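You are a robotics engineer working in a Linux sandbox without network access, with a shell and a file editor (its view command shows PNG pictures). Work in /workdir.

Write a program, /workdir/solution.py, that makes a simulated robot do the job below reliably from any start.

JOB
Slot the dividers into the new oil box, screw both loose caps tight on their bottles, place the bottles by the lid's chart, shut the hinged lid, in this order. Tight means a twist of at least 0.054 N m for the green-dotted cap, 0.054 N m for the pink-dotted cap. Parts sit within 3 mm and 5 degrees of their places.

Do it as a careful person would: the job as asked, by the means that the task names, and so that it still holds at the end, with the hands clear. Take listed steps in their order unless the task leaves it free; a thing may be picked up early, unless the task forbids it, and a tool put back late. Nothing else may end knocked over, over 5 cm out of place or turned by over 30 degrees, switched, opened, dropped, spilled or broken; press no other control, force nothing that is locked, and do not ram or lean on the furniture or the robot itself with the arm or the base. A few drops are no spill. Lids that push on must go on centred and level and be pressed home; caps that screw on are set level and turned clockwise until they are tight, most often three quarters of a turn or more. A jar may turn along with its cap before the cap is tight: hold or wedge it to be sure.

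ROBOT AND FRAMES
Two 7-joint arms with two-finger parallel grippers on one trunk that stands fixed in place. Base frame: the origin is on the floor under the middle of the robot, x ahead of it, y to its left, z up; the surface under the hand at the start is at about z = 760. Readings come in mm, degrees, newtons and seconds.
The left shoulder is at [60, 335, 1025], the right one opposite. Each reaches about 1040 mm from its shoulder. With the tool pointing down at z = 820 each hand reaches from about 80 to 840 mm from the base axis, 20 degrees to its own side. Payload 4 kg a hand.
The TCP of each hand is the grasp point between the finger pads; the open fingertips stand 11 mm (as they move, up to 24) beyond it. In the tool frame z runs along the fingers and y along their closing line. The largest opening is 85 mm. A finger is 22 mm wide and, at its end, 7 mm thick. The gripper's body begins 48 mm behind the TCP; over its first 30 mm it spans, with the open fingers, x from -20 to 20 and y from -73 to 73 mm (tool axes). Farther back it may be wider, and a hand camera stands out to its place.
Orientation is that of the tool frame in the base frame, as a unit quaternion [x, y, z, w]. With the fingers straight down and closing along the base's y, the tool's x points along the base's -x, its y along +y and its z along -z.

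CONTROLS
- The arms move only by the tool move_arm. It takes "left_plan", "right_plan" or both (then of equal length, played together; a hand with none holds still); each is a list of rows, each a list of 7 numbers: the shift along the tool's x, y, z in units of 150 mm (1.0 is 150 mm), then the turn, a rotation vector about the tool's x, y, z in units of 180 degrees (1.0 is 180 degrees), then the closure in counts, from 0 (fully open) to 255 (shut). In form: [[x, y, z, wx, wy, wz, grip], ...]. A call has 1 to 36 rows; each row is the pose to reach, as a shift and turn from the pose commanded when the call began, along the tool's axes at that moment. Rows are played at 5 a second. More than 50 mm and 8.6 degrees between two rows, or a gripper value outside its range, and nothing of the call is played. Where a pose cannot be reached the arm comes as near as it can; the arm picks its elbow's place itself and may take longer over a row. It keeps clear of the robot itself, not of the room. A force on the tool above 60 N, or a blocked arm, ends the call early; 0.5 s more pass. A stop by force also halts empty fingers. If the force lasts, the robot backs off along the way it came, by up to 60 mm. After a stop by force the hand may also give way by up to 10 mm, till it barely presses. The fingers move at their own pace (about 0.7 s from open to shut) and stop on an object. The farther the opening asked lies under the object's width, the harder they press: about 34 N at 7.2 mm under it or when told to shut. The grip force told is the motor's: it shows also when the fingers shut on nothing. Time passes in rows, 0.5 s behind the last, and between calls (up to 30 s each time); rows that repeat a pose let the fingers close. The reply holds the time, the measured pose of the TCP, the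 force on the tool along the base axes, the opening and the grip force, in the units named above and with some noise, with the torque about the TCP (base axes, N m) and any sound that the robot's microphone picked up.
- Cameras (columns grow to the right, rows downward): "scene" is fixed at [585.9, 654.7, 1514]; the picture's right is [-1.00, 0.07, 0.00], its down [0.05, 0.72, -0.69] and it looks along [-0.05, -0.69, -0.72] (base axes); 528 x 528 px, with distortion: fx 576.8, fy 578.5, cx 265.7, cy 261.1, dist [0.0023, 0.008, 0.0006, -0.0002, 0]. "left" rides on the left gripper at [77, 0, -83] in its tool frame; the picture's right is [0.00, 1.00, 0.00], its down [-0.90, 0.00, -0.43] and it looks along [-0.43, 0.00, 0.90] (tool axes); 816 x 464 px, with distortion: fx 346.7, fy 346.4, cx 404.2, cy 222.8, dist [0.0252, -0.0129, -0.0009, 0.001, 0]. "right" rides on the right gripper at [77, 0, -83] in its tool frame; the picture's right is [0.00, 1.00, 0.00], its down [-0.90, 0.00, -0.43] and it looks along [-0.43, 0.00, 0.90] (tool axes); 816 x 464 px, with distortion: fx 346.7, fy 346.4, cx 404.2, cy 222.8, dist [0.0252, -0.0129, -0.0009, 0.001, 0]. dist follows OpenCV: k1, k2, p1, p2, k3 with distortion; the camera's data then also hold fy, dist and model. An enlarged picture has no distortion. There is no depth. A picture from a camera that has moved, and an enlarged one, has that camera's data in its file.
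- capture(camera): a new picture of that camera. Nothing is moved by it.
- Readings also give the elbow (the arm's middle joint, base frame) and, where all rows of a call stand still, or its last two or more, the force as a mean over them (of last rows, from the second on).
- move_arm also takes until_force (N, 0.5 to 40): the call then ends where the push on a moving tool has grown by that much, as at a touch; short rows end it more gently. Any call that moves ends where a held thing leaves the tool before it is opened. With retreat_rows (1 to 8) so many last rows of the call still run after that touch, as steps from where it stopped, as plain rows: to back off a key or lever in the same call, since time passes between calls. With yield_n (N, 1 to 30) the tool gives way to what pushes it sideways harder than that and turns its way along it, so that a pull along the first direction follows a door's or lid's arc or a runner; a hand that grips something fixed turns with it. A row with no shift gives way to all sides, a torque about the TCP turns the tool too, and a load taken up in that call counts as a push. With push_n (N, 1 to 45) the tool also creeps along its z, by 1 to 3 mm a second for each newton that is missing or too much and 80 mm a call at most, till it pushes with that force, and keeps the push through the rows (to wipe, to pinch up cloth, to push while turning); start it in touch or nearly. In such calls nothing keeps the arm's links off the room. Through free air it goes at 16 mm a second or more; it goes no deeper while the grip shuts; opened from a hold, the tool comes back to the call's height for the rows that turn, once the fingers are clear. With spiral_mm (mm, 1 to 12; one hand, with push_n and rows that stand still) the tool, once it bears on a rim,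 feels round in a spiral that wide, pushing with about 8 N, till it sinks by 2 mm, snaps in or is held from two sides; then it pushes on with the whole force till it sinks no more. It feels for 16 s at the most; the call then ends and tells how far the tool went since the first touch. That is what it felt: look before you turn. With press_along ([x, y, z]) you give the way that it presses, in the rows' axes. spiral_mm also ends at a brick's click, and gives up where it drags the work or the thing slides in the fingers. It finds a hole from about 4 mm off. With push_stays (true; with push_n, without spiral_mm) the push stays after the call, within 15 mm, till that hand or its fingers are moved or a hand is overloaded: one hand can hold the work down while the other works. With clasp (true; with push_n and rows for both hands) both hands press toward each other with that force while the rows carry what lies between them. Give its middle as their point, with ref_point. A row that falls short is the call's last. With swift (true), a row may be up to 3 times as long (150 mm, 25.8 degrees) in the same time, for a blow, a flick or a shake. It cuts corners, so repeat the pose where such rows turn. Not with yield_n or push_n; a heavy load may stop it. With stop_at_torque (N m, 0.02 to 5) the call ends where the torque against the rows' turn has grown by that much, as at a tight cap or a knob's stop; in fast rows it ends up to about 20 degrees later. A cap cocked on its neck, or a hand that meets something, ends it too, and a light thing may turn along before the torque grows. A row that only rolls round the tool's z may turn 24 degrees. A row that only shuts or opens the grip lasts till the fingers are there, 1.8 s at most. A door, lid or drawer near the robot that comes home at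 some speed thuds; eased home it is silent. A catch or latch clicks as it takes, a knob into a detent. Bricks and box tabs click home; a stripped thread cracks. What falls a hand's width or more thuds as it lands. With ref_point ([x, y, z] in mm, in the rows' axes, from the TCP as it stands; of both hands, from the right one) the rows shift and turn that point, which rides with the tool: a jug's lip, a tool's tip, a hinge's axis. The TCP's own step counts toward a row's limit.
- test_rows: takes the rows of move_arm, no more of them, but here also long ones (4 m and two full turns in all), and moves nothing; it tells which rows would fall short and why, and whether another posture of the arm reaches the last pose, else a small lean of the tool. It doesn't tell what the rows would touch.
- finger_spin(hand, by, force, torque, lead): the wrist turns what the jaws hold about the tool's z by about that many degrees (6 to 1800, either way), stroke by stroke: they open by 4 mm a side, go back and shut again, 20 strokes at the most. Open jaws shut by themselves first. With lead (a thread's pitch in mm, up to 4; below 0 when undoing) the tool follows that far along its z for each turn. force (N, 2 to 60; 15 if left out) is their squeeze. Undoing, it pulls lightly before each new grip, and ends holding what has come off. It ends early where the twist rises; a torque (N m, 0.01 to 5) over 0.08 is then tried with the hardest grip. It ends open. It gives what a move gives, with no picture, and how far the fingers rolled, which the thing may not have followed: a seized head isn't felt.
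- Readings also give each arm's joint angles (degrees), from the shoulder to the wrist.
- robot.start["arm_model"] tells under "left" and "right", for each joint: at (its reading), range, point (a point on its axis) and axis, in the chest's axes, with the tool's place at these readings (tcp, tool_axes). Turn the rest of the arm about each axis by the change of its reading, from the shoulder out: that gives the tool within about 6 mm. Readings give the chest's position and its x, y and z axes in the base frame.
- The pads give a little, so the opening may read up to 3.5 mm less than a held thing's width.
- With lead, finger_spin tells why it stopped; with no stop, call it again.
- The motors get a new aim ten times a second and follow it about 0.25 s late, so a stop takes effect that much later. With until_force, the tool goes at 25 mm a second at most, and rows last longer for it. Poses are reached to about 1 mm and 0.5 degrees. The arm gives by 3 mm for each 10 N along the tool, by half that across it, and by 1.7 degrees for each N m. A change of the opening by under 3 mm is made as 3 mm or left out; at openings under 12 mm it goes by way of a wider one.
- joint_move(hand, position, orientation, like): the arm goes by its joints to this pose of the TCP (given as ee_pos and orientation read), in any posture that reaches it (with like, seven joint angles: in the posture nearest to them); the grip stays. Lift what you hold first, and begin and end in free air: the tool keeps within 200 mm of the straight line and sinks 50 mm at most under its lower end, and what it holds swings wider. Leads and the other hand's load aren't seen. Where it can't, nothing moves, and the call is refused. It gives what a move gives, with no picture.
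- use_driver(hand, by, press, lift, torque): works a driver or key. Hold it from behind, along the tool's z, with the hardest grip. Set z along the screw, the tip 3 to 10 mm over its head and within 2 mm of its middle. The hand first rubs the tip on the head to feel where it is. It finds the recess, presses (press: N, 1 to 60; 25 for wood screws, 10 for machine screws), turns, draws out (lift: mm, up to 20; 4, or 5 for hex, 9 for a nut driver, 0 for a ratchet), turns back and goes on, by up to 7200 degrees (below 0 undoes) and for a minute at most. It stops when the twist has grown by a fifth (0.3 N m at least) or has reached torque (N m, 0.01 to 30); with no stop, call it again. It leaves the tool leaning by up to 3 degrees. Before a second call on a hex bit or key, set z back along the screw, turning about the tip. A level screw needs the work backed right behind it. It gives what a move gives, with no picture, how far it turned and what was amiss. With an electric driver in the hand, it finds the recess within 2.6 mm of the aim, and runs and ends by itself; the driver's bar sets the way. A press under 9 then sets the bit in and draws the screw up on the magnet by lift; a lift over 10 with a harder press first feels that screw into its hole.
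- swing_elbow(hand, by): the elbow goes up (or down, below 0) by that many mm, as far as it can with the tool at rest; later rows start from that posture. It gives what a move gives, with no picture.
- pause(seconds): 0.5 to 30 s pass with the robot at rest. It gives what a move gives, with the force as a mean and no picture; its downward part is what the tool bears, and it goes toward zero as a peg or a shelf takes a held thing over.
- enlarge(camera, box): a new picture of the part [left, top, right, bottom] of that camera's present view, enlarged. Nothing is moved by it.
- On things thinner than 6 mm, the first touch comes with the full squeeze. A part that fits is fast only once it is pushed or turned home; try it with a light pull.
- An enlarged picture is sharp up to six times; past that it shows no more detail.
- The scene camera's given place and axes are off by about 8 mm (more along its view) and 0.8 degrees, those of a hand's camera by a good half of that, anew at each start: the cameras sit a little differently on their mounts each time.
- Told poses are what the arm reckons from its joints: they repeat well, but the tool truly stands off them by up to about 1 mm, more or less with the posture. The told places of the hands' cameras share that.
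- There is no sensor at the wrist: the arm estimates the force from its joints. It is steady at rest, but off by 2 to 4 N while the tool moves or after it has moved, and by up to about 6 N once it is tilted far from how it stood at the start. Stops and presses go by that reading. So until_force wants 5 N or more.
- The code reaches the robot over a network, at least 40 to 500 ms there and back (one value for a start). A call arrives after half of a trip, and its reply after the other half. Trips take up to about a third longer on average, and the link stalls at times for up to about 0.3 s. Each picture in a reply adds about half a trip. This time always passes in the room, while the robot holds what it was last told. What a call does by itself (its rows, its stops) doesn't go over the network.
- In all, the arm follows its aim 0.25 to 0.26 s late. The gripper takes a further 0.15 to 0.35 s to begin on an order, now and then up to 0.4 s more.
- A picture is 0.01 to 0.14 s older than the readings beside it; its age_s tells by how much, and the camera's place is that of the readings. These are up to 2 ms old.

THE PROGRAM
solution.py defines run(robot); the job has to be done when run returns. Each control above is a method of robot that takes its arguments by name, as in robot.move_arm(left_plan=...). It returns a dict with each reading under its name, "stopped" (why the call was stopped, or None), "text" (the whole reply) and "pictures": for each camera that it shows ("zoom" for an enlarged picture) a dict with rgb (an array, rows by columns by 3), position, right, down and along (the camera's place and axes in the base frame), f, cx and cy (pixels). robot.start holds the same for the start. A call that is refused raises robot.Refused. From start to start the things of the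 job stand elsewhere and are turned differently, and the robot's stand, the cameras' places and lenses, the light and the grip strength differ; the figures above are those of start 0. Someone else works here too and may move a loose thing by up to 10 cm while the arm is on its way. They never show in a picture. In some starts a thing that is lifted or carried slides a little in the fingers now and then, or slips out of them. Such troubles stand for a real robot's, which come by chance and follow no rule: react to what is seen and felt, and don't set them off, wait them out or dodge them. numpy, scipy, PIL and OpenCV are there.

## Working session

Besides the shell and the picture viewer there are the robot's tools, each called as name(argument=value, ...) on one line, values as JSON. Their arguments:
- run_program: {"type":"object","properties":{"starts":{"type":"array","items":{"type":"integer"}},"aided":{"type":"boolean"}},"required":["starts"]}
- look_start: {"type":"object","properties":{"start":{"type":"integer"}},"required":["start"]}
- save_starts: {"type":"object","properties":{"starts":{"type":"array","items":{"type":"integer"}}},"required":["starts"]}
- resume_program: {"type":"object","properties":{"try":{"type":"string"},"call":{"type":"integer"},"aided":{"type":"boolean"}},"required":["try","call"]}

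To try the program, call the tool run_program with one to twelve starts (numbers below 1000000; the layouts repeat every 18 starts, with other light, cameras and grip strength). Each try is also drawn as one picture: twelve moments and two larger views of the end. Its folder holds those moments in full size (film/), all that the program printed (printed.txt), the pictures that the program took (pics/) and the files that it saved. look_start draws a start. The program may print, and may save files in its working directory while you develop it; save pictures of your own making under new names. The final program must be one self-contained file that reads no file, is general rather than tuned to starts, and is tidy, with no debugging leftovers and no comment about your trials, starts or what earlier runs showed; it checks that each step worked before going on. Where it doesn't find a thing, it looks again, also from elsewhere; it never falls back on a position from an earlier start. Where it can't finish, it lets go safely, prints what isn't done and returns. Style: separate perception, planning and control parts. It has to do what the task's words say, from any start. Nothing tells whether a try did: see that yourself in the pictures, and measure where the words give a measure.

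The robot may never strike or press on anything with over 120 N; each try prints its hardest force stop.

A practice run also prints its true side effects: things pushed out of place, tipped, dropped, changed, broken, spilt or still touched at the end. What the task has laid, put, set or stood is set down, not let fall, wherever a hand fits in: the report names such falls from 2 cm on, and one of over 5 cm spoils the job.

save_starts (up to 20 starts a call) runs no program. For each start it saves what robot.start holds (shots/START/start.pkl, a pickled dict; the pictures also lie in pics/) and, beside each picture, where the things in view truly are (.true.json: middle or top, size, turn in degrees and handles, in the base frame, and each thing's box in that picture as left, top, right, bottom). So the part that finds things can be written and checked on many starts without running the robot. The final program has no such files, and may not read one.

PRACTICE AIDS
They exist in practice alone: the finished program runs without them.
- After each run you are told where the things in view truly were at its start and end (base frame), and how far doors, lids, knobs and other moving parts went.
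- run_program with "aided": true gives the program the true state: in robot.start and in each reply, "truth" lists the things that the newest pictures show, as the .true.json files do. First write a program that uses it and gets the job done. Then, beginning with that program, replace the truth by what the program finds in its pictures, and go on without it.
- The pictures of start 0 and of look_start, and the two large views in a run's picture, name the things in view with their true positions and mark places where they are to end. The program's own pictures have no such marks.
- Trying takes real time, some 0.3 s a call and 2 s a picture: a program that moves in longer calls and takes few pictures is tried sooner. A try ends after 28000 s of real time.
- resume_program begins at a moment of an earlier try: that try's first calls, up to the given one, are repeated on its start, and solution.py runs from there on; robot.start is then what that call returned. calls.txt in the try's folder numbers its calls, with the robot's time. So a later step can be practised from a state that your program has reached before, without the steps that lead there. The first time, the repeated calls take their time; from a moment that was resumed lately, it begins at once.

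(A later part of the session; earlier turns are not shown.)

```bash
cd /workdir && cat src/00_head* src/20_perception* | head -700
```

```text
"""Fill the oil box: slot the dividers, cap two bottles, place all nine by the chart, shut the lid.

The file has five parts: the shapes of the things, perception, planning, control and the job.
Lengths are in mm, angles in degrees, all in the robot's base frame unless said otherwise.
"""
from collections import Counter
from contextlib import suppress
from dataclasses import dataclass, field, replace
from itertools import islice, product

import cv2
import numpy as np
from scipy.ndimage import gaussian_filter1d, maximum_filter
from scipy.optimize import differential_evolution, least_squares, linear_sum_assignment
from scipy.spatial.transform import Rotation


# ======================================================================================
# Geometry and the shapes of the things
# ======================================================================================

UP = np.array([0.0, 0.0, 1.0])

TABLE_Z = 760.0
MAT_Z = TABLE_Z + 9.0
FLOOR_Z = MAT_Z + 5.0                   # the floor inside the box
RIM_Z = MAT_Z + 44.3
MAT_HALF = np.array([129.0, 277.0])     # front to back, side to side
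BOX_HALF = np.array([66.0, 61.5])
WALL = 8.0
CELL_PITCH = np.array([39.6, 36.6])
HINGE_X = 66.5
LID_LENGTH, LID_DEPTH, LID_OPEN = 132.0, 46.0, 108.0
LID_TOP = 41.0                          # height of the shut lid over the rim, as a light press feels it
CHART_DEPTH, CHART_ROWS, CHART_PITCH, CHART_DOT = 41.0, (37.5, 68.0, 98.5), 33.0, 10.5

LONG, SHORT = 122.0, 113.0              # long dividers have their notches up and go in first
DIVIDER_HEIGHT, DIVIDER_THICKNESS = 32.0, 3.0
HOLDER_HALF = np.array([40.0, 8.0, 10.0])

BODY_RADIUS, NECK_RADIUS, DROPPER_RADIUS = 12.5, 7.0, 6.4
CAP_RADIUS, DOT_RADIUS, MOUTH_RADIUS = 10.5, 8.3, 7.7
HEIGHT = {"bottle": 60.0, "open": 55.0, "cap": 17.0}
CAP_REST = 46.0                         # height of a cap's rim on the neck before it is turned

PAD_HALF, TIP = 11.0, 24.0              # half a pad's width; how far it reaches beyond the TCP
CAMERA_AT = np.array([77.0, 0.0, -83.0])
CAMERA_ALONG = np.array([-0.43, 0.0, 0.903])


class Setback(Exception):
    """An action went wrong in a way that a fresh look and another try may mend."""


class OutOfReach(Setback):
    """The arm fell short of a pose."""


class Unfinished(Exception):
    """A step of the job cannot be completed."""


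def wrap(angle):
    return (angle + 180.0) % 360.0 - 180.0


def heading(angle):
    return np.array([np.cos(np.radians(angle)), np.sin(np.radians(angle)), 0.0])


def azimuth(vector):
    return float(np.degrees(np.arctan2(vector[1], vector[0])))


def norm(vector):
    return np.linalg.norm(vector, axis=-1)


def unit(vector):
    return vector / norm(vector)[..., None]


def lattice(low, high, step):
    ticks = [np.linspace(a, b, int(np.ceil(abs(b - a) / step)) + 1) for a, b in zip(low, high)]
    return np.array(list(product(*ticks)))


def rotation(vector):
    return Rotation.from_rotvec(vector, degrees=True).as_matrix()


def rotation_vector(matrix):
    return Rotation.from_matrix(matrix).as_rotvec(degrees=True)


def pose(point, side, lean=0.0, tilt=0.0):
    """A hand pose: the TCP, the compass angle of the camera's side of the hand, the lean of the
    fingertips toward that side, and their tilt along the closing line."""
    return np.array([*point, side, lean, tilt], float)


def axes(hand_pose):
    """The tool's axes, as columns, in that pose."""
    side, lean, tilt = hand_pose[3:]
    return Rotation.from_euler("ZYX", [side, -lean, tilt + 180.0], degrees=True).as_matrix()


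def backed(hand_pose, distance):
    return shifted(hand_pose, -distance * axes(hand_pose)[:, 2])


def shifted(hand_pose, shift):
    return hand_pose + np.r_[shift, 0.0, 0.0, 0.0]


def raised(hand_pose, height):
    return shifted(hand_pose, height * UP)


def in_tool(hand_pose, points):
    return (points - hand_pose[:3]) @ axes(hand_pose)


def from_tool(hand_pose, points):
    return hand_pose[:3] + points @ axes(hand_pose).T


def fingertip(opening):
    """How far beyond the TCP the pads reach at that opening."""
    return float(np.interp(opening, [25.0, 45.0, 65.0, 85.0], [TIP, 21.7, 17.5, 11.0]))


def finger_shape(opening):
    """Points that outline one finger and its links, in the tool frame."""
    tip, jaw, knuckle = fingertip(opening), opening / 2, 66.0 + 11.0 * opening / 85.0
    strips = [((jaw, tip), (jaw, tip - 37.0), PAD_HALF), ((jaw + 7.0, tip), (jaw + 7.0, tip - 37.0), PAD_HALF),
              ((jaw + 13.5, tip - 6.0), (jaw + 13.5, tip - 32.0), 7.0),
              ((jaw + 13.5, tip - 32.0), (jaw + 32.0, tip - 45.0), 16.0),
              ((jaw + 32.0, tip - 45.0), (knuckle, -52.0), 23.0)]
    return np.array([[x, *(np.array(a) + u * (np.array(b) - a))] for a, b, half in strips
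                     for x in np.linspace(-half, half, 5) for u in np.linspace(0.0, 1.0, 7)])


def hand_shape(opening):
    """Points that outline the hand in the tool frame."""
    finger = finger_shape(opening)
    knuckle = finger[-1, 1]
    blocks = [((-24, -knuckle, -100), (24, knuckle, -50)),              # linkage
              ((62, -26, -128), (106, 26, -85)),                        # camera
              ((-60, -26, -126), (-20, 26, -76)),                       # block across from it
              ((-48, -64, -190), (82, 64, -138)),                       # vision module
              ((-48, -48, -330), (48, 48, -100))]                       # wrist
    return np.vstack([finger, finger * [1, -1, 1]] + [lattice(*block, 24.0) for block in blocks])


@dataclass(eq=False)
class Box:
    centre: np.ndarray                  # x, y
    yaw: float

    @property
    def axes(self):
        return rotation(self.yaw * UP)

    def place(self, points):
        return np.r_[self.centre, 0.0] + points @ self.axes.T

    def point(self, x, y, z):
        return self.place(np.array([x, y, z]))

    def local(self, point):
        return (point - np.r_[self.centre, 0.0]) @ self.axes

    def holds(self, point):
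        return bool(np.all(np.abs(self.local(point)[:2]) < BOX_HALF))

    def behind(self, point):
        """Whether the point lies under the open lid."""
        x, y, _ = self.local(point)
        return bool(0.0 < x - BOX_HALF[0] + WALL < 100.0 and abs(y) < BOX_HALF[1])

    def cell(self, number):
        """The middle of a cell's floor; they are numbered row by row from the front right."""
        return self.point(*(CELL_PITCH * [number // 3 - 1, number % 3 - 1]), FLOOR_Z)

    def lid_axes(self, angle):
        """From the hinge to the lid's front edge, across, and out through its top."""
        return self.axes @ rotation([0.0, angle, 0.0]) * [-1.0, 1.0, 1.0]

    def lid_point(self, angle, along, across, out):
        return self.point(HINGE_X, 0.0, RIM_Z) + self.lid_axes(angle) @ [along, across, out]

    def blocks(self, angle):
        """The box and its lid, each as middle, axes (the third toward its bottom) and half size."""
        return [(self.point(0.0, 0.0, (MAT_Z + RIM_Z) / 2), self.axes * [1, 1, -1], np.r_[BOX_HALF, (RIM_Z - MAT_Z) / 2]),
                (self.lid_point(angle, LID_LENGTH / 2, 0.0, LID_DEPTH / 2), self.lid_axes(angle), np.r_[BOX_HALF, LID_DEPTH / 2])]

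    def slots(self):
        """The four dividers as they are to stand, in their order; each points to the front or right."""
        x, y = CELL_PITCH / 2
        z = FLOOR_Z + DIVIDER_HEIGHT / 2
        return ([Divider(self.point(0.0, s * y, z), self.yaw + 180.0, LONG) for s in (1, -1)]
                + [Divider(self.point(s * x, 0.0, z), self.yaw - 90.0, SHORT) for s in (1, -1)])


@dataclass(eq=False)
class Mat:
    centre: np.ndarray
    half: np.ndarray
    yaw: float

    def margin(self, points):
        """How far inside the mat's outline the points lie."""
        local = (points - np.r_[self.centre, 0.0]) @ rotation(self.yaw * UP)
        return np.min(self.half - np.abs(local[..., :2]), axis=-1)


@dataclass(eq=False)
class Divider:
    middle: np.ndarray
    yaw: float
    length: float
    roll: float = 0.0                   # about its length; a quarter turn when it lies flat
    pitch: float = 0.0

    @property
    def axes(self):
        """Along it, through it, and toward the edge that belongs on top."""
        return Rotation.from_euler("ZYX", [self.yaw, self.pitch, self.roll], degrees=True).as_matrix()

    @property
    def half(self):
        return np.array([self.length, DIVIDER_THICKNESS, DIVIDER_HEIGHT]) / 2

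    @property
    def top(self):
        return self.middle + self.half[2] * self.axes[:, 2]

    @property
    def block(self):
        return self.middle, self.axes, self.half

    @property
    def holder(self):
        """The block of the holder that it stands in."""
        return np.r_[self.middle[:2], MAT_Z], self.axes, HOLDER_HALF


@dataclass(eq=False)
class Item:
    kind: str                           # a key of HEIGHT: capped bottle, open bottle or loose cap
    base: np.ndarray
    axis: np.ndarray                    # from its base to its top
    colour: np.ndarray = None
    number: int = None                  # of its dot on the chart, and so of its cell

    @property
    def top(self):
        return self.base + HEIGHT[self.kind] * self.axis

    @property
    def middle(self):
        return (self.base + self.top) / 2

    @property
    def radius(self):
        return CAP_RADIUS if self.kind == "cap" else BODY_RADIUS

    @property
    def tilt(self):
        return float(np.degrees(np.arccos(self.axis[2])))

    @property
    def upright(self):
        return self.tilt < 1.0

    @property
    def overturned(self):
        return self.tilt > 179.0

    @property
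    def lying(self):
        return self.axis[2] == 0.0

    @property
    def leaning(self):
        return not (self.upright or self.overturned or self.lying)


@dataclass(eq=False)
class World:
    box: Box = None
    mat: Mat = None
    lid: float = LID_OPEN
    seated: int = 0                     # how many of the box's slots are filled
    dividers: list = field(default_factory=list)
    holders: list = field(default_factory=list)
    items: list = field(default_factory=list)
    failed: list = field(default_factory=list)      # grasps that were tried in vain
    doubted: list = field(default_factory=list)     # places where a close look found nothing standing


# ======================================================================================
# Perception
# ======================================================================================

class Camera:
    """A hand's camera: how it really sits on its mount, and how the grey mat looks to it."""

    def __init__(self):
        self.mount = np.zeros(6)        # shift and turn off its told pose, in the tool's axes
        self.grey = np.full(3, 110.0)

    def wood(self, colours):
        """Like woodiness, but also near 1 where glare has bleached the picture."""
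        return np.maximum(woodiness(colours), ramp((colours * self.grey)[..., :2].min(axis=-1), 225.0, 245.0))


class View:
    """One picture. Its colours count in units of the mat's; where the fingers show it has none."""

    def __init__(self, camera, picture, hand_pose, opening):
        self.camera, self.picture, self.tcp, self.tool = camera, picture, hand_pose[:3], axes(hand_pose)
        self.rgb = picture["rgb"].astype(np.float32)
        finger = finger_shape(opening)
        for part, mirror in product((finger[:70], finger[70:105], finger[105:]), (1.0, -1.0)):
            pixels = self.project(self.tcp + part * [1.0, mirror, 1.0] @ self.tool.T)
            cv2.fillConvexPoly(self.rgb, cv2.convexHull(np.clip(pixels, -3e3, 3e3).astype(np.int32)), (np.nan,) * 3)

    @property
    def position(self):
        return self.tcp + self.tool @ (CAMERA_AT + self.camera.mount[:3])

    @property
    def turn(self):
        return rotation(self.tool @ self.camera.mount[3:])

    def project(self, points):
        picture = self.picture
        local = (points - self.position) @ (self.turn @ np.c_[picture["right"], picture["down"], picture["along"]])
        x, y = np.clip(np.moveaxis(local[..., :2] / np.maximum(local[..., 2:], 1.0), -1, 0), -1.6, 1.6)
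        if "dist" in picture:
            k1, k2, p1, p2, k3 = picture["dist"]
            r2 = np.minimum(x * x + y * y, 2.5)
            swell = 1.0 + r2 * (k1 + r2 * (k2 + r2 * k3)) + 2 * (p1 * y + p2 * x)
            x, y = x * swell + p2 * r2, y * swell + p1 * r2
        return np.stack([picture["cx"] + picture["f"] * x, picture["cy"] + picture.get("fy", picture["f"]) * y], -1)

    def colours(self, points):
        """The colours seen at a list or a table of points; NaN where they are out of sight."""
        pixels = self.project(points).astype(np.float32)
        seen = cv2.remap(self.rgb, pixels.reshape(-1, *pixels.shape[-2:]), None, cv2.INTER_LINEAR,
                         borderMode=cv2.BORDER_CONSTANT, borderValue=(np.nan,) * 3)
        return seen.reshape(points.shape) / self.camera.grey.astype(np.float32)


def zoom_box(sample, hand_pose, target, half):
    """The part of a hand camera's picture, like the sample, that shows the target."""
    size, ray = np.array(sample["rgb"].shape[1::-1]), in_tool(hand_pose, target) - CAMERA_AT
    right, down = np.array([0.0, 1.0, 0.0]), np.cross(CAMERA_ALONG, [0.0, 1.0, 0.0])
    scale = sample["f"] / (ray @ CAMERA_ALONG)
    reach = size * np.clip(scale * half / size[0], 1.0 / 12.0, 0.5)
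    middle = np.clip([sample["cx"] + scale * ray @ right, sample["cy"] + scale * ray @ down], reach, size - reach)
    return [int(edge) for edge in np.r_[middle - reach, middle + reach]]


class Mosaic:
    """Several pictures from one place, the sharpest first."""

    def __init__(self, views):
        self.views, self.camera, self.position = views, views[0].camera, views[0].position

    def colours(self, points):
        seen = self.views[0].colours(points)
        for view in self.views[1:]:
            if np.isnan(seen).any():
                seen = np.where(np.isnan(seen), view.colours(points), seen)
        return seen


class Sheet:
    """A level grid of points, to which pictures are rectified."""

    def __init__(self, low, high, step):
        self.step = step
        self.xy = np.stack(np.meshgrid(*(np.arange(a, b, step) for a, b in zip(low, high)), indexing="ij"), -1)

    def at(self, height):
        return np.dstack([self.xy, np.full(self.xy.shape[:2], height)])

    def offsets(self, reach):
        """The points of a filter's window, from its middle."""
        ticks = self.step * np.arange(-(reach // self.step), reach // self.step + 1)
        return np.stack(np.meshgrid(ticks, ticks, indexing="ij"), -1)

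    def ring(self, inner, outer):
        radius = norm(self.offsets(outer))
        return ((inner <= radius) & (radius <= outer)).astype(np.uint8)

    def least(self, image, inner, outer):
        """The least value on a ring round each point, thin gaps aside."""
        return cv2.erode(cv2.dilate(np.nan_to_num(image, nan=-9.0), np.ones((3, 3), np.uint8)), self.ring(inner, outer))
< truncated lines 403-405 >
        for outline in cv2.findContours(mask.astype(np.uint8), cv2.RETR_EXTERNAL, cv2.CHAIN_APPROX_SIMPLE)[0]:
            middle, sides, angle = cv2.minAreaRect(self.xy[outline[:, 0, 1], outline[:, 0, 0]].astype(np.float32))
            yield np.array(middle), max(sides), min(sides), angle + 90.0 * (sides[1] > sides[0])


def mean_over(image, window):
    """The mean in a window round each point, of the part that is in sight."""
    seen = np.isfinite(image)
    total, share = (cv2.filter2D(layer.astype(np.float32), -1, (window / window.sum()).astype(np.float32),
                                 borderType=cv2.BORDER_CONSTANT) for layer in (np.where(seen, image, 0.0), seen))
    return np.where(share > 0.6, total / np.maximum(share, 0.6), np.nan)


def ramp(value, low, high):
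    return np.clip((value - low) / (high - low), 0.0, 1.0)


def warmth(colours):
    return colours[..., 0] - colours[..., 2]


def whiteness(colours):
    return np.minimum(np.minimum(colours[..., 0], colours[..., 1]), colours[..., 2])


def greyness(colours):
    """Zero on white, grey and black, and the lower the stronger a colour is."""
    return whiteness(colours) + whiteness(-colours)


def saturation(colours):
    return greyness(colours) / (whiteness(-colours) - 0.05)


def paleness(colours):
    """Like whiteness, but lower on light colours."""
    return np.maximum(whiteness(colours) + 0.5 * greyness(colours), 0.0)


def amber(colours):
    """Near 1 on the dark brown glass of the bottles."""
    red, green, _ = np.moveaxis(colours + 0.03, -1, 0)
    return ramp(red / green, 1.15, 1.4) * ramp(-red, -1.2, -0.85)


def tint(colour):
    """A colour as a point that moves little when the light gets brighter or dimmer."""
    level = colour.mean(axis=-1, keepdims=True) + 0.15
    return np.concatenate([colour / level, 0.35 * np.log(level)], axis=-1)


def likeness(colours, colour):
    return np.nan_to_num(np.exp(-(norm(tint(colours) - tint(colour)) / 0.35) ** 2))


def is_dot(colour):
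    """Whether the colour is a loose cap's green or pink; its inside is neither, in warm light or cold."""
    return bool(abs(colour[1] - (colour[0] + colour[2]) / 2) > 0.13 * (colour.mean() + 0.05))


def woodiness(colours):
    """Near 1 on pale wood; near 0 on the mat, on white things and on strong colours."""
    red, green, blue = np.moveaxis(colours + 0.03, -1, 0)
    return ramp(red / (blue + 0.08), 1.12, 1.3) * ramp(blue / red, 0.25, 0.33) * ramp(green / red, 0.61, 0.68)


DOT_FEATURES = (lambda colours: -whiteness(colours), lambda colours: -greyness(colours))


# ---- fitting shapes to edges -----------------------------------------------------------

@dataclass
class Edges:
    """Points on the edges of a shape, with the edges' directions and the way out of the shape."""
    points: np.ndarray
    along: np.ndarray
    outward: np.ndarray

    def __add__(self, other):
        return Edges(*(np.vstack(pair) for pair in zip(vars(self).values(), vars(other).values())))

    def only(self, chosen):
        return Edges(*(part[chosen] for part in vars(self).values()))


def straight_edge(start, end, outward, step):
    points = np.linspace(start, end, max(2, int(norm(end - start) / step)))
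    return Edges(points, np.tile(unit(end - start), (len(points), 1)), np.tile(outward, (len(points), 1)))


def round_edge(middle, first, second, radius, angles):
    outward = np.cos(angles)[:, None] * first + np.sin(angles)[:, None] * second
    return Edges(middle + radius * outward, np.cross(np.cross(first, second), outward), outward)


def across_sight(edges, eye):
    """For each edge point, the way out of the shape as it is seen from there."""
    across = unit(np.cross(edges.along, edges.points - eye))
    return across * np.where(np.sum(across * edges.outward, axis=1) < 0, -1.0, 1.0)[:, None]


def best_match(views, shapes, outline, features, reach, step, share=75):
    """Of the shapes, each shifted by up to `reach`, the one whose outline stands out the most.

    Gives that shape, its shift, and the fall of a feature that `share` percent of the outline show.
    """
    shifts, best = lattice((-reach, -reach, 0.0), (reach, reach, 0.0), step), (-np.inf,)
    gaps = np.array([-1.0, 1.0])[:, None, None, None, None] * np.array([0.5, 0.8 + 0.5 * step])[:, None, None, None]
    for shape in shapes:
        falls = []
        for view in views:
            edges = outline(shape, view.position)
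            inside, outside = view.colours(edges.points + shifts[:, None] + gaps * across_sight(edges, view.position))
            falls.append(np.max([feature(inside) - feature(outside) for feature in features], axis=0))
        falls = np.concatenate(falls, axis=2)
        seen = np.isfinite(falls).all(axis=0)
        scores = np.nansum(np.clip(falls, -0.3, 0.8), axis=(0, 2)) / np.maximum(seen.sum(axis=1), 0.5 * seen.shape[1])
        k = scores.argmax()
        if scores[k] > best[0]:
            clear = np.percentile(falls[:, k, seen[k]].max(axis=0), 100 - share) if seen[k].mean() > 0.4 else 0.0
            best = (scores[k], shape, shifts[k], clear)
    return best[1:]


def trace(view, edges, feature, reach):
    """Where near each edge point the feature falls most steeply on the way out.

    Gives how far out that is, the size of the fall, and the normal of the plane of sight there.
    """
    rays, across = edges.points - view.position, across_sight(edges, view.position)
    pixel = np.median(norm(rays)) / view.picture["f"]
    blur = max(0.9 * pixel, 0.25)
    offsets = np.arange(-reach - 3 * blur, reach + 3.5 * blur, blur / 2)
    line = edges.points[:, None] + offsets[:, None] * across[:, None]
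    profiles = np.mean([feature(view.colours(line + aside * edges.along[:, None])) for aside in (-0.6, 0.0, 0.6)], axis=0)
    falls = np.nan_to_num(-5.0 * gaussian_filter1d(profiles, 2.0, axis=1, order=1, truncate=3.0))[:, 5:-5]
    peak = 1 + np.argmax(falls[:, 1:-1], axis=1)
    before, fall, after = (falls[np.arange(len(peak)), peak + k] for k in (-1, 0, 1))
    found = offsets[5 + peak] + blur / 2 * np.clip((after - before) / np.maximum(4 * fall - 2 * (before + after), 1e-6), -1, 1)
    fall = np.where((fall >= before) & (fall >= after), fall, 0.0)
    return found, fall, unit(np.cross(edges.along, rays + found[:, None] * across))


def settle(misses, guess, slack, scale):
    """The numbers, within about `slack` of the guess, that make the misses least, outliers aside."""
    def costs(change):
        miss = misses(guess + change * slack) / scale
        return np.r_[np.sign(miss) * np.sqrt(np.log1p(miss ** 2)), change]
    return guess + least_squares(costs, np.zeros(len(guess)), max_nfev=12).x * slack


# ---- the box, the mat and the chart ----------------------------------------------------

def spot_box(view):
    """The rough place of the open box: a wooden rim with none outside it on three sides."""
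    sheet = Sheet((250.0, -450.0), (900.0, 450.0), 2.0)
    wood = woodiness(view.colours(sheet.at(RIM_Z)))
    best = (0.45, None)
    for yaw in np.arange(-60.0, 61.0, 4.0):
        local = sheet.offsets(110.0) @ rotation(yaw * UP)[:2, :2]
        beyond = np.abs(local) - BOX_HALF
        out = beyond.max(axis=-1)
        sides = [(beyond[..., 0] == out) & (local[..., 0] < 0)] + [
            (beyond[..., 1] == out) & (s * local[..., 1] > 0) for s in (1, -1)]
        score = np.nan_to_num(np.min([mean_over(wood, side & (np.abs(out + 8.0) < 7.0))
                                      - mean_over(wood, side & (np.abs(out - 8.0) < 7.0)) for side in sides], axis=0))
        if score.max() > best[0]:
            best = (score.max(), Box(sheet.xy.reshape(-1, 2)[score.argmax()], yaw))
    return best[1]


def commonest_grey(view):
    """The usual colour of what is dull on the table; that is roughly the mat's."""
    colours = view.colours(lattice((350, -400, MAT_Z), (750, 400, MAT_Z), 8.0)) * view.camera.grey
    dull = colours[(colours[:, 2] > 0.75 * colours[:, 0]) & (colours[:, 1] > 40.0)]
    return np.median(dull, axis=0) if len(dull) else view.camera.grey


def grey_of_mat(view, box):
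    """The mat's colour in front of the box and to its right, as the camera gives it."""
    points = np.vstack([lattice((-120, -60, MAT_Z), (-85, 60, MAT_Z), 5.0), lattice((-60, -130, MAT_Z), (60, -95, MAT_Z), 5.0)])
    return np.nanmedian(view.colours(box.place(points)), axis=0) * view.camera.grey


def rim_edges(inner):
    """The outer or the inner edges of the rim in the box's frame, the hinge and the grooves left out."""
    half, edges = BOX_HALF - WALL * inner, []
    for axis, end in ((0, -1), (1, 1), (1, -1), (0, 1))[:3 + inner]:
        normal, along = np.eye(3)[axis] * end, np.eye(3)[1 - axis]
        middle, span = normal * half[axis] + RIM_Z * UP, along * (half[1 - axis] - 3.0)
        edge = straight_edge(middle - span, middle + span, normal * (-1 if inner else 1), 3.5)
        edges.append(edge.only(np.abs(np.abs(edge.points @ along) - CELL_PITCH[1 - axis] / 2) > 6.0 * inner))
    return sum(edges[1:], edges[0])


def fit_box(views, box, rough=False, calibrate=False):
    """The box, known well or roughly, fitted to its rim in these views; or None. Can find the camera's mount as well."""
    camera = views[0].camera
    numbers = np.r_[box.centre, box.yaw, camera.mount]
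    slack = np.r_[30.0, 30.0, 10.0, np.repeat([3.0, 0.4], 3)][:9 if calibrate else 3]
    for reach in (11.0, 5.0, 2.0, 1.2) if rough else (4.0, 2.0, 1.2):
        sightings = []
        for view, inner in product(views, (False, True)[:1 + (reach < 3.0)]):
            rim = rim_edges(inner)
            edges = Edges(box.place(rim.points), rim.along @ box.axes.T, rim.outward @ box.axes.T)
            over_mat = np.sum((view.position - edges.points) * edges.outward, axis=1, keepdims=True) < 0.0
            feature = whiteness if inner else lambda colours: warmth(colours) + over_mat * whiteness(colours)
            _, fall, normals = trace(view, edges, feature, reach)
            good = fall > (0.08 if inner else 0.17)
            sightings.append((view, rim.only(good), normals[good] @ view.turn))

        def misses(trial):
            camera.mount = np.r_[trial, numbers[len(trial):]][3:]
            there = Box(trial[:2], trial[2])
            return np.concatenate([np.sum((there.place(rim.points) - view.position) * (normals @ view.turn.T), axis=1)
                                   for view, rim, normals in sightings])

        numbers[:len(slack)] = settle(misses, numbers[:len(slack)], slack, reach / 3.0)
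        box = Box(numbers[:2].copy(), numbers[2])
    close = np.abs(misses(numbers)) < 0.8
    support = np.abs(np.vstack([rim.outward for _, rim, _ in sightings])[close, :2]).sum(axis=0)
    return box if np.all(support > 33 * len(views)) else None


def locate_box(view, guess):
    """The box where it was, or else wherever it now stands in the picture; or None."""
    box = fit_box([view], guess) or fit_box([view], guess, rough=True)
    if box is None:
        guess = spot_box(view)
        box = guess and fit_box([view], guess, rough=True)
    return box


def find_mat(views, box):
    """The mat that the box stands on, or None: it is grey within its outline, and the table is not."""
    sheet = Sheet(box.centre - 450.0, box.centre + 450.0, 2.0)
    least = np.fmin.reduce([saturation(view.colours(sheet.at(MAT_Z))) for view in views])
    grey, best = np.nan_to_num(1.0 - 2.0 * ramp(least, 0.2, 0.5)), (0.7, None)
    for yaw in box.yaw + np.arange(-15.0, 15.5):
        inside = np.min(MAT_HALF - np.abs(sheet.offsets(330.0) @ rotation(yaw * UP)[:2, :2]), axis=-1)
        band = np.sign(inside) * np.maximum(12.0 - np.abs(inside), 0.0)
        score = cv2.filter2D(grey, -1, band / band[band > 0.0].sum(), borderType=cv2.BORDER_CONSTANT)
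        if score.max() > best[0]:
            best = (score.max(), Mat(sheet.xy.reshape(-1, 2)[score.argmax()], MAT_HALF, yaw))
    return best[1]


def read_chart(view, box):
    """The colours of the chart's nine dots, by row and column of the box, or None."""
    turns = np.linspace(0.0, 2 * np.pi, 12, endpoint=False)
    places = list(product(CHART_ROWS, CHART_PITCH * np.array([-1.0, 0.0, 1.0])))

    def dots(angle, radius):
        return [round_edge(box.lid_point(angle, *place, CHART_DEPTH), *box.lid_axes(angle).T[:2], radius, turns)
                for place in places]

    angle, shift, contrast = best_match(
        [view], LID_OPEN + np.arange(-8.0, 8.5), lambda a, _: sum(dots(a, CHART_DOT)[1:], dots(a, CHART_DOT)[0]),
        DOT_FEATURES, 4.0, 1.0)
    colours = np.array([np.median(view.colours(dot.points + shift), axis=0) for dot in dots(angle, 0.55 * CHART_DOT)])
    return colours if contrast > 0.2 and np.isfinite(colours).all() else None


# ---- the dividers ----------------------------------------------------------------------

def divider_outline(divider, eye):
    """The edges of a divider against the mat; of a standing one, its holder may hide the middle."""
    frame, half, edges = divider.axes, divider.half, []
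    local = (eye - divider.middle) @ frame
    for axis, *signs in product(range(3), (-1.0, 1.0), (-1.0, 1.0)):
        corner, along = np.insert(signs, axis, 0.0), np.eye(3)[axis] * (half[axis] - 0.8)
        if np.sum(corner * local > half) == 1:
            edges.append(straight_edge(*(divider.middle + frame @ (corner * half + s * along) for s in (-1.0, 1.0)),
                                       frame @ corner, (3.0, 1.0 if divider.roll else 0.3, 2.0)[axis]))
    edges = sum(edges[1:], edges[0])
    return edges if divider.roll else edges.only(np.abs((edges.points - divider.middle) @ frame[:, 0]) > HOLDER_HALF[0] + 5.0)


def fit_divider(views, guesses, reach, swing=4.0):
    """The divider that fits the pictures best near one of the guesses, or None."""
    for step in (1.0, 0.3):
        turns = np.arange(-swing, swing + 0.1, 2.0 * step)
        divider, shift, contrast = best_match(views, [replace(guess, yaw=guess.yaw + turn) for guess in guesses for turn in turns],
                                              divider_outline, [views[0].camera.wood], reach, step, 55)
        guesses, reach, swing = [replace(divider, middle=divider.middle + shift)], 1.5, 1.2
    return guesses[0] if contrast > 0.3 else None


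def with_notches_read(views, divider):
    """The lying divider, rolled the way that its notches tell."""
    pitch = CELL_PITCH[int(divider.length == SHORT)]
    lines = np.array([[[end * pitch / 2 + slack, 0.0, depth] for depth in range(4, 14)] for end in (-1, 1) for slack in range(-3, 4)])
    darkest = [np.nansum([view.colours(divider.middle + lines * [1, 1, side] @ divider.axes.T)[..., 0].mean(axis=1).reshape(2, -1).min(axis=1)
                          for view in views]) for side in (1.0, -1.0)]
    return divider if (darkest[0] < darkest[1]) == (divider.length == LONG) else replace(divider, roll=-divider.roll)
```

```bash
cd /workdir && sed -n 400,745p src/20_perception.py
```

```text
class WoodMap:
    """What one view shows on the mat's plane: 1 for wood not yet accounted for, -1 for no wood."""

    def __init__(self, view, world):
        self.eye, self.low = view.position, world.box.centre - 380.0
        points = Sheet(self.low, self.low + 760.0, 1.0).at(MAT_Z)
        wood = np.nan_to_num(2.0 * view.camera.wood(view.colours(points)) - 1.0)
        self.weights = np.where(world.mat.margin(points) > 3.0, wood, np.minimum(wood, 0.0)).astype(np.float32)
        for block in world.box.blocks(world.lid) + world.holders:
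            self.account_for(*block)

    def pixels(self, points):
        rays = points - self.eye
        return (self.eye[:2] + rays[..., :2] * (MAT_Z - self.eye[2]) / rays[..., 2:] - self.low)[..., ::-1].astype(np.float32)

    def account_for(self, middle, frame, half):
        corners = middle + lattice(-half - 1.5, half + 1.5, 200.0) @ frame.T
        cv2.fillConvexPoly(self.weights, cv2.convexHull(self.pixels(corners).round().astype(np.int32)), 0.0)

    def at(self, points):
        return cv2.remap(self.weights, self.pixels(points), None, cv2.INTER_LINEAR)

    def cover(self, middles, frames, halves):
        """For each of many plates, the weights summed over its silhouette, in square mm."""
        face = lattice((-0.97, 0.0, -0.9), (0.97, 0.0, 0.9), 0.13)
        sight = np.einsum("ni,nij->nj", middles - self.eye, frames) / (middles - self.eye)[:, 2:]
        areas = 4.0 * halves.prod(axis=1) * np.abs(sight / halves).sum(axis=1)
        return areas * self.at(middles[:, None] + np.einsum("nij,nkj->nki", frames, face * halves[:, None])).mean(axis=1)


def fit_plate(maps, near):
    """The divider, in whatever attitude, that best covers the wood left over near that point; or None."""
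    def plates(numbers):
        x, y, z, yaw, length, roll, pitch = numbers
        return (np.c_[x, y, z], Rotation.from_euler("ZYX", np.c_[yaw, pitch, roll], degrees=True).as_matrix(),
                np.c_[length, np.full((len(x), 2), [DIVIDER_THICKNESS, DIVIDER_HEIGHT])] / 2)

    def cost(numbers):
        middles, frames, halves = plates(numbers)
        sunk = MAT_Z - middles[:, 2] + np.sum(np.abs(frames[:, 2]) * halves, axis=1)
        return 200.0 * np.maximum(sunk, 0.0) - 20.0 * np.minimum(sunk, 0.0) - np.mean([m.cover(middles, frames, halves) for m in maps], axis=0)

    bounds = [*(near[:2, None] + [-50.0, 50.0]), (MAT_Z, MAT_Z + 30.0), (0.0, 180.0), (SHORT, LONG), (-100.0, 100.0), (-12.0, 12.0)]
    best = differential_evolution(cost, bounds, maxiter=120, polish=False, updating="deferred", vectorized=True, seed=0)
    return Divider(best.x[:3], *best.x[3:]) if best.fun < -300.0 else None


def refit(views, rough):
    """A roughly known divider, fitted as standing or as lying flat, whichever it nearly does; or None."""
    if 15.0 < abs(rough.roll) < 55.0:
        return None
    roll, height = (0.0, DIVIDER_HEIGHT) if abs(rough.roll) < 45.0 else (90.0, DIVIDER_THICKNESS)
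    exact = fit_divider(views, [Divider(np.r_[rough.middle[:2], MAT_Z + height / 2], rough.yaw, size, roll) for size in (LONG, SHORT)], 9.0)
    return with_notches_read(views, exact) if roll and exact else exact


def upright_strips(views, world, sheet):
    """Where wood seems to rise straight up from the mat, as rough dividers."""
    wood = np.array([view.camera.wood(view.colours(sheet.at(MAT_Z + height))) for view in views for height in (8.0, 26.0)])
    wood = (np.nan_to_num(wood, nan=1.0).min(axis=0) > 0.7) & np.isfinite(wood).any(axis=0) & (world.mat.margin(sheet.at(MAT_Z)) > 3.0)
    return [Divider(middle, yaw, length)
            for middle, length, width, yaw in sheet.patches(cv2.morphologyEx(wood.astype(np.uint8), cv2.MORPH_CLOSE, sheet.ring(0.0, 3.0)))
            if SHORT - 15.0 < length < LONG + 15.0 and width < 21.0]


def find_dividers(views, world):
    """The dividers outside the box: first those that stand, then fallen ones in the wood that is left over."""
    sheet, dividers = Sheet(world.box.centre - 380.0, world.box.centre + 380.0, 1.0), []
    for rough in upright_strips(views, world, sheet) + [Divider(middle, azimuth(frame[:, 0]), LONG) for middle, frame, _ in world.holders]:
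        if all(norm(divider.middle[:2] - rough.middle[:2]) > 15.0 for divider in dividers):
            dividers += filter(None, [refit(views, rough)])
    points, maps = sheet.at(MAT_Z + 8.0), [WoodMap(view, world) for view in views]
    while len(dividers) < 4 - world.seated:
        for wood_map, divider in product(maps, dividers):
            wood_map.account_for(*divider.block)
        left_over = cv2.GaussianBlur(np.maximum(np.mean([wood_map.at(points) for wood_map in maps], axis=0), 0.0), (0, 0), 9.0)
        rough = fit_plate(maps, points.reshape(-1, 3)[left_over.argmax()])
        if rough is None:
            break
        dividers.append(refit(views, rough) or rough)
    return dividers


def wood_at(view, divider):
    """Whether the picture shows wood all along where the divider is thought to be."""
    line = divider.middle + np.linspace(-0.9, 0.9, 20)[:, None] * divider.half[0] * divider.axes[:, 0]
    return bool(np.nanmean(view.camera.wood(view.colours(line))) > 0.75)


def edge_offset(view, start, end, outward, reach):
    """The shift that takes a straight edge of wood to where it shows; none if it does not show."""
    _, fall, normals = trace(view, straight_edge(start, end, outward, 0.3), woodiness, reach)
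    return outward * np.median(normals @ (view.position - start) / (normals @ outward)) if np.median(fall) > 0.4 else np.zeros(3)


def end_offset(view, end, along):
    """How far off the end of a held divider is, told by the corner of it that stands out in the picture."""
    across = np.cross(UP, along) * np.sign((end - view.position) @ np.cross(UP, along))
    depth, inward = (DIVIDER_HEIGHT - 3.0, UP) if (view.position - end) @ along > 0 else (3.0, -along)
    corner = end - depth * UP
    shift = edge_offset(view, corner - 0.6 * across, corner + 0.6 * across, along, 6.0)
    flank = corner + shift + DIVIDER_THICKNESS / 2 * across
    return shift + edge_offset(view, flank + inward, flank + 9.0 * inward, across, 2.5)


# ---- bottles and caps ------------------------------------------------------------------

def can_stand(world, point):
    """Whether there is ground at that point, with room for a thing, in the part of the table that matters."""
    box = world.box
    if np.all(np.abs(box.local(point)[:2]) < BOX_HALF + 7.0):
        return any(norm(point - box.cell(number)) < 8.0 and point[2] == FLOOR_Z for number in range(9))
    margin = world.mat.margin(point)
    return point[2] == (MAT_Z if margin > -6.0 else TABLE_Z) and margin > -190.0 and not box.behind(point)


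def survey_sheet(box, step):
    return Sheet(box.centre + [-260.0, -180.0], box.centre + [200.0, 470.0], step)


def peaks(scores, least, span):
    """Where the scores have a peak higher than that, the highest first."""
    smooth = cv2.GaussianBlur(np.maximum(scores, 0.0), (0, 0), 1.5) * (scores > least)
    return sorted(zip(*np.nonzero((smooth > 0.0) & (smooth == maximum_filter(smooth, span)))), key=lambda index: -scores[index])


def item_scores(colours, sheet, kind):
    """For each point of a rectified picture, how well it passes for the top of such an item.

    A cap shows a white ring round a dot, an open bottle a white disc in dark glass, and a
    lying cap or bottle a white patch with nothing white around it.
    """
    if kind == "lying":
        return sheet.least(paleness(colours), 0.0, 6.5) - np.fmax(mean_over(paleness(colours), sheet.ring(16.0, 18.0)), 0.8)
    if kind == "open":
        return sheet.least(paleness(colours), 0.0, 5.5) + np.minimum(sheet.least(-paleness(colours), 9.0, 10.0), -0.6)
    white, grey = (sheet.least(image, 8.6, 9.6) - mean_over(image, sheet.ring(0.0, 7.0))
                   for image in (whiteness(colours), greyness(colours)))
    return np.nan_to_num(np.minimum(np.maximum(white, grey), sheet.least(whiteness(colours), 8.6, 9.6) - 0.5))


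def sightings_of_items(view, world):
    """Where one view seems to show an item: its score, its kind and the point of the ground under it."""
    sheet, found = survey_sheet(world.box, 1.0), []
    for kind, height, least in (*((*pair, 0.12) for pair in HEIGHT.items()), ("lying", 20.0, 0.4)):
        points = sheet.at(MAT_Z - 3.0 + height)
        scores = item_scores(view.colours(points), sheet, kind)
        for index, ground in product(peaks(scores, least, 15), (TABLE_Z, MAT_Z, FLOOR_Z)[:2 + (kind == "bottle")]):
            ray = points[index] - view.position
            point = np.r_[view.position[:2] + ray[:2] * (ground + height - view.position[2]) / ray[2], ground]
            if can_stand(world, point) and not any(kind != "lying" and norm(point - place) < 5.0 for place in world.doubted):
                found.append((scores[index], kind, point))
    return found


def top_outline(item, _):
    """The edge of the dropper in an open bottle, of the dot on a cap, or of an overturned cap's mouth."""
    radius = DROPPER_RADIUS if item.kind == "open" else DOT_RADIUS if item.upright else MOUTH_RADIUS
    return round_edge(item.middle + HEIGHT[item.kind] / 2 * UP, *np.eye(3)[:2], radius, np.arange(32) * np.pi / 16)


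def lying_outline(item, eye):
    """The edges of the white of a lying item's cap: its sides, its ends, and the dot or mouth that is in sight."""
    middle, half = item.top - HEIGHT["cap"] / 2 * item.axis, HEIGHT["cap"] / 2
    side = unit(np.cross(item.axis, eye - middle))
    edges = [straight_edge(*(middle + s * CAP_RADIUS * side + end * (half - 2.0) * item.axis for end in (-1.0, 1.0)), s * side, 1.5)
             for s in (-1.0, 1.0)]
    for way in (item.axis, -item.axis):
        face = middle + half * way, np.cross(side, item.axis), side
        edges.append(replace(round_edge(*face, CAP_RADIUS - 0.7, np.linspace(-1.0, 1.0, 9)), outward=np.tile(way, (9, 1))))
        if unit(eye - middle) @ way > 0.25 and (item.kind == "cap" or way is item.axis):
            disc = round_edge(*face, (DOT_RADIUS + MOUTH_RADIUS) / 2, np.linspace(-2.4, 2.4, 13))
            edges.append(replace(disc, outward=-disc.outward))
    return sum(edges[1:], edges[0])


def lying_item(kind, cap_middle, yaw):
    return Item(kind, cap_middle - (HEIGHT[kind] - HEIGHT["cap"] / 2) * heading(yaw), heading(yaw))


def fit_item(views, item, reach, swing=9.0):
    """The item fitted to the pictures near where it was, or None."""
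    features = [paleness] if item.lying or item.kind == "open" else DOT_FEATURES
    for step in (1.0, 0.25):
        shapes = [item]
        if item.lying:
            middle = item.top - HEIGHT["cap"] / 2 * item.axis
            shapes = [lying_item(item.kind, middle, azimuth(item.axis) + turn) for turn in np.arange(-swing, swing + 0.1, 6.0 * step)]
        shape, shift, contrast = best_match(views, shapes, lying_outline if item.lying else top_outline, features, reach, step, 55 if item.lying else 75)
        item, reach, swing = replace(item, base=shape.base + shift, axis=shape.axis), 1.0, 4.5
    return item if contrast > 0.15 else None


def disc_colour(view, middle, axis):
    first, second = np.linalg.svd(axis[None])[2][1:]
    rings = [round_edge(middle, first, second, radius, np.arange(8) * np.pi / 4).points for radius in (2.5, 5.0)]
    return np.median(view.colours(np.vstack(rings)), axis=0)


def label_colour(views, bottle):
    """The colour of the label, from the view that shows the most of it."""
    for view in sorted(views, key=lambda view: abs(unit(view.position - bottle.base) @ bottle.axis)):
        side = unit(np.cross(bottle.axis, view.position - bottle.base))
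        arc = round_edge(bottle.base, np.cross(side, bottle.axis), side, BODY_RADIUS, np.linspace(-0.8, 0.8, 7)).points
        colour = np.median(view.colours(np.vstack([arc + h * bottle.axis for h in range(12, 27, 3)])), axis=0)
        if np.isfinite(colour).all():
            return colour
    return None


def read_standing(views, kind, base):
    """The upright item, or overturned cap, on which the views agree; or None."""
    views = [view for view in views if np.isfinite(disc_colour(view, base + HEIGHT[kind] * UP, UP)).all()]
    fits = [(view, fit_item([view], Item(kind, base, UP), 4.0)) for view in views]
    fits = [(view, fit.base, disc_colour(view, fit.top, UP)) for view, fit in fits if fit is not None]
    fits = [fit for fit in fits if norm(tint(fit[2]) - tint(np.median([other[2] for other in fits], axis=0))) < 0.2]
    if len(fits) < 2 or (kind == "bottle" and 2 * len(fits) <= len(views)):
        return None
    views, bases, colours = zip(*fits)
    item = Item(kind, np.mean(bases, axis=0), UP, np.median(colours, axis=0))
    if kind == "open":
        return replace(item, colour=label_colour(views, item))
    return Item(kind, item.top, -UP) if kind == "cap" and not is_dot(item.colour) else item


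def glass_around(views, point, distances):
    """For every five degrees round the point, how clearly a strip of glass shows at one of these distances."""
    spots = np.array([[point + out * heading(turn) + aside * heading(turn + 90.0) for aside in (-18.0, -6.0, -2.0, 2.0, 6.0, 18.0)]
                      for turn in np.arange(0.0, 360.0, 5.0) for out in distances])
    glass = np.nan_to_num([amber(view.colours(spots)) for view in views]).reshape(len(views), 72, len(distances), -1)
    return (glass[..., 1:-1].mean(axis=3) - glass[..., [0, -1]].mean(axis=3)).max(axis=2).mean(axis=0)


def read_lying(views, point):
    """The lying item whose cap is over that point of the ground, or None. A loose cap may point either way."""
    shoulder, foot = (glass_around(views, point + 22.0 * UP, np.arange(*span, 1.5)) for span in ((12.0, 19.0), (45.0, 56.0)))
    glass = gaussian_filter1d(np.minimum(shoulder, foot), 1.0, mode="wrap")
    if glass.max() > 0.42:
        bottle = fit_item(views, lying_item("bottle", point + BODY_RADIUS * UP, 5.0 * glass.argmax() + 180.0), 4.0, 24.0)
        return bottle and replace(bottle, colour=label_colour(views, bottle))
    return fit_item(views, lying_item("cap", point + CAP_RADIUS * UP, 0.0), 4.0, 90.0)


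def read_ends(view, cap):
    """The lying cap, turned the right way round by whether the end in sight has the dot or the mouth; or None."""
    cap = fit_item([view], cap, 7.0, 24.0)
    if cap is None:
        return None
    near = cap.axis * np.sign((view.position - cap.middle) @ cap.axis)
    dotted = is_dot(disc_colour(view, cap.middle + HEIGHT["cap"] / 2 * near, near))
    return lying_item("cap", cap.middle, azimuth(near if dotted else -near))


def bottle_pattern():
    """Points on and beside a bottle, as height, radius and angle from the side that is seen, and for
    each how much it counts that it is white, and that it has the bottle's own colour."""
    arc, sides = np.linspace(-1.2, 1.2, 5), (-np.pi / 2, np.pi / 2)
    groups = [((45.0, 51.5, 58.0), [CAP_RADIUS], arc, 1.0, 0.0), ((46.0, 51.5, 57.0), [CAP_RADIUS + 2.5], sides, -0.5, 0.0),
              ((40.0, 63.0), [CAP_RADIUS], arc[1:4], -0.5, 0.0), ([60.0], [5.5], np.arange(6.0), 0.0, 0.3),
              ((8.0, 14.0, 22.0, 28.0), [BODY_RADIUS], arc, 0.0, 1.0), ((8.0, 18.0, 28.0), [BODY_RADIUS + 2.5], sides, 0.0, -0.5),
              ((2.0, 34.0), [BODY_RADIUS], arc[1:4], 0.0, -0.5)]
    return np.array([[*point, *np.divide(group[3:], np.prod([len(part) for part in group[:3]]))]
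                     for group in groups for point in product(*group[:3])]).T


def fit_leaning(views, eye, seen, colour):
    """The bottle of that colour, in whatever attitude, whose cap lies near the line from the eye to
    the point seen; and how well it fits."""
    height, radius, angle, as_white, as_coloured = bottle_pattern()

    def bottles(numbers):
        x, y, z, yaw, tilt = numbers
        along = Rotation.from_euler("ZY", np.c_[yaw, tilt], degrees=True).apply(UP)
        return eye + np.outer((z - eye[2]) / (seen - eye)[2], seen - eye) + np.c_[x, y, 0.0 * z], along

    def cost(numbers):
        tops, along = bottles(numbers)
        bases, scores = tops - HEIGHT["bottle"] * along, []
        for view in views:
            side = unit(np.cross(along, view.position - bases))
            frames = np.stack([along, np.cross(side, along), side], axis=1)
            colours = view.colours(bases[:, None] + np.c_[height, radius * np.cos(angle), radius * np.sin(angle)] @ frames)
            scores.append(np.nan_to_num(ramp(paleness(colours), 0.8, 1.4)) @ as_white + likeness(colours, colour) @ as_coloured)
        return np.maximum(TABLE_Z - bases[:, 2], 0.0) - np.mean(scores, axis=0)

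    bounds = [(-14.0, 14.0), (-14.0, 14.0), (TABLE_Z + 8.0, RIM_Z + 64.0), (-180.0, 180.0), (0.0, 130.0)]
    best = differential_evolution(cost, bounds, maxiter=70, popsize=24, polish=False, updating="deferred", vectorized=True, seed=0)
    (top,), (along,) = bottles(best.x[:, None])
    along = along if along[2] < 0.98 else UP
    return -best.fun, Item("bottle", top - HEIGHT["bottle"] * along, along, colour)


def find_stray_bottle(views, world, colour):
    """The bottle of that colour, wherever and however it has come to rest; or None.

    The search starts from white patches near that colour that are no known item's.
    """
    sheet, fits = survey_sheet(world.box, 1.5), []
    points = sheet.at(RIM_Z)
    for view in views:
        colours, rays = view.colours(points), unit(points - view.position)
        near = maximum_filter(mean_over(likeness(colours, colour), sheet.ring(0.0, 6.0)), 55)
        scores = np.nan_to_num(sheet.least(paleness(colours), 0.0, 5.0) * near)
        for item in world.items:
            scores[norm(np.cross(rays, item.top - 6.0 * item.axis - view.position)) < 13.0] = 0.0
        fits += [fit_leaning(views, view.position, points[index], colour) for index in peaks(scores, 0.3, 15)[:3]]
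    score, bottle = max(fits, key=lambda fit: fit[0], default=(0.0, None))
    return bottle if score > 0.95 else None


def find_items(views, sightings):
    """The bottles and caps among the sightings, a list for each view, that bear a closer look."""
    items, tried = [], []
    for _, kind, point in sorted(sum(sightings, []), key=lambda sighting: (sighting[1] == "lying", -sighting[0])):
        if (any(norm((item.top - point)[:2]) < 19.0 for item in items)
                or any(k == kind and norm(p - point) < 4.0 for k, p in tried)):
            continue
        tried.append((kind, point))
        if kind == "lying":
            showing = {view: p for view, seen in zip(views, sightings) for _, k, p in seen if k == kind and norm(p - point) < 9.0}
            item = read_lying(list(showing), np.mean(list(showing.values()), axis=0)) if len(showing) > 1 else None
        else:
            item = read_standing(views, kind, point)
        items += [item] * (item is not None)
    bodies = [item.base + h * item.axis for item in items if item.lying and item.kind != "cap" for h in (8.0, 20.0, 32.0)]
    return [item for item in items if item.lying or all(norm((item.base - body)[:2]) > item.radius + 8.0 for body in bodies)]


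def all_counted(items, spare):
    """Whether there are nine bottles, each with its number, a cap for each open one, and no more than that many to spare."""
    kinds, numbers = Counter(item.kind for item in items), [item.number for item in items if item.kind != "cap"]
    return len(numbers) == 9 and None not in numbers and 0 <= kinds["cap"] - kinds["open"] <= spare


def name_items(items, chart):
    """Gives each item whose colour shows the number of its dot on the chart."""
    def match(things, numbers):
        things = [thing for thing in things if thing.colour is not None]
        costs = np.array([[norm(tint(thing.colour) - tint(chart[number])) for number in numbers] for thing in things])
        for k, choice in zip(*linear_sum_assignment(costs.reshape(len(things), len(numbers)))):
            things[k].number = numbers[choice]

    match([item for item in items if item.kind != "cap"], range(len(chart)))
    match([item for item in items if item.kind == "cap"], [item.number for item in items if item.kind == "open" and item.number is not None])
```

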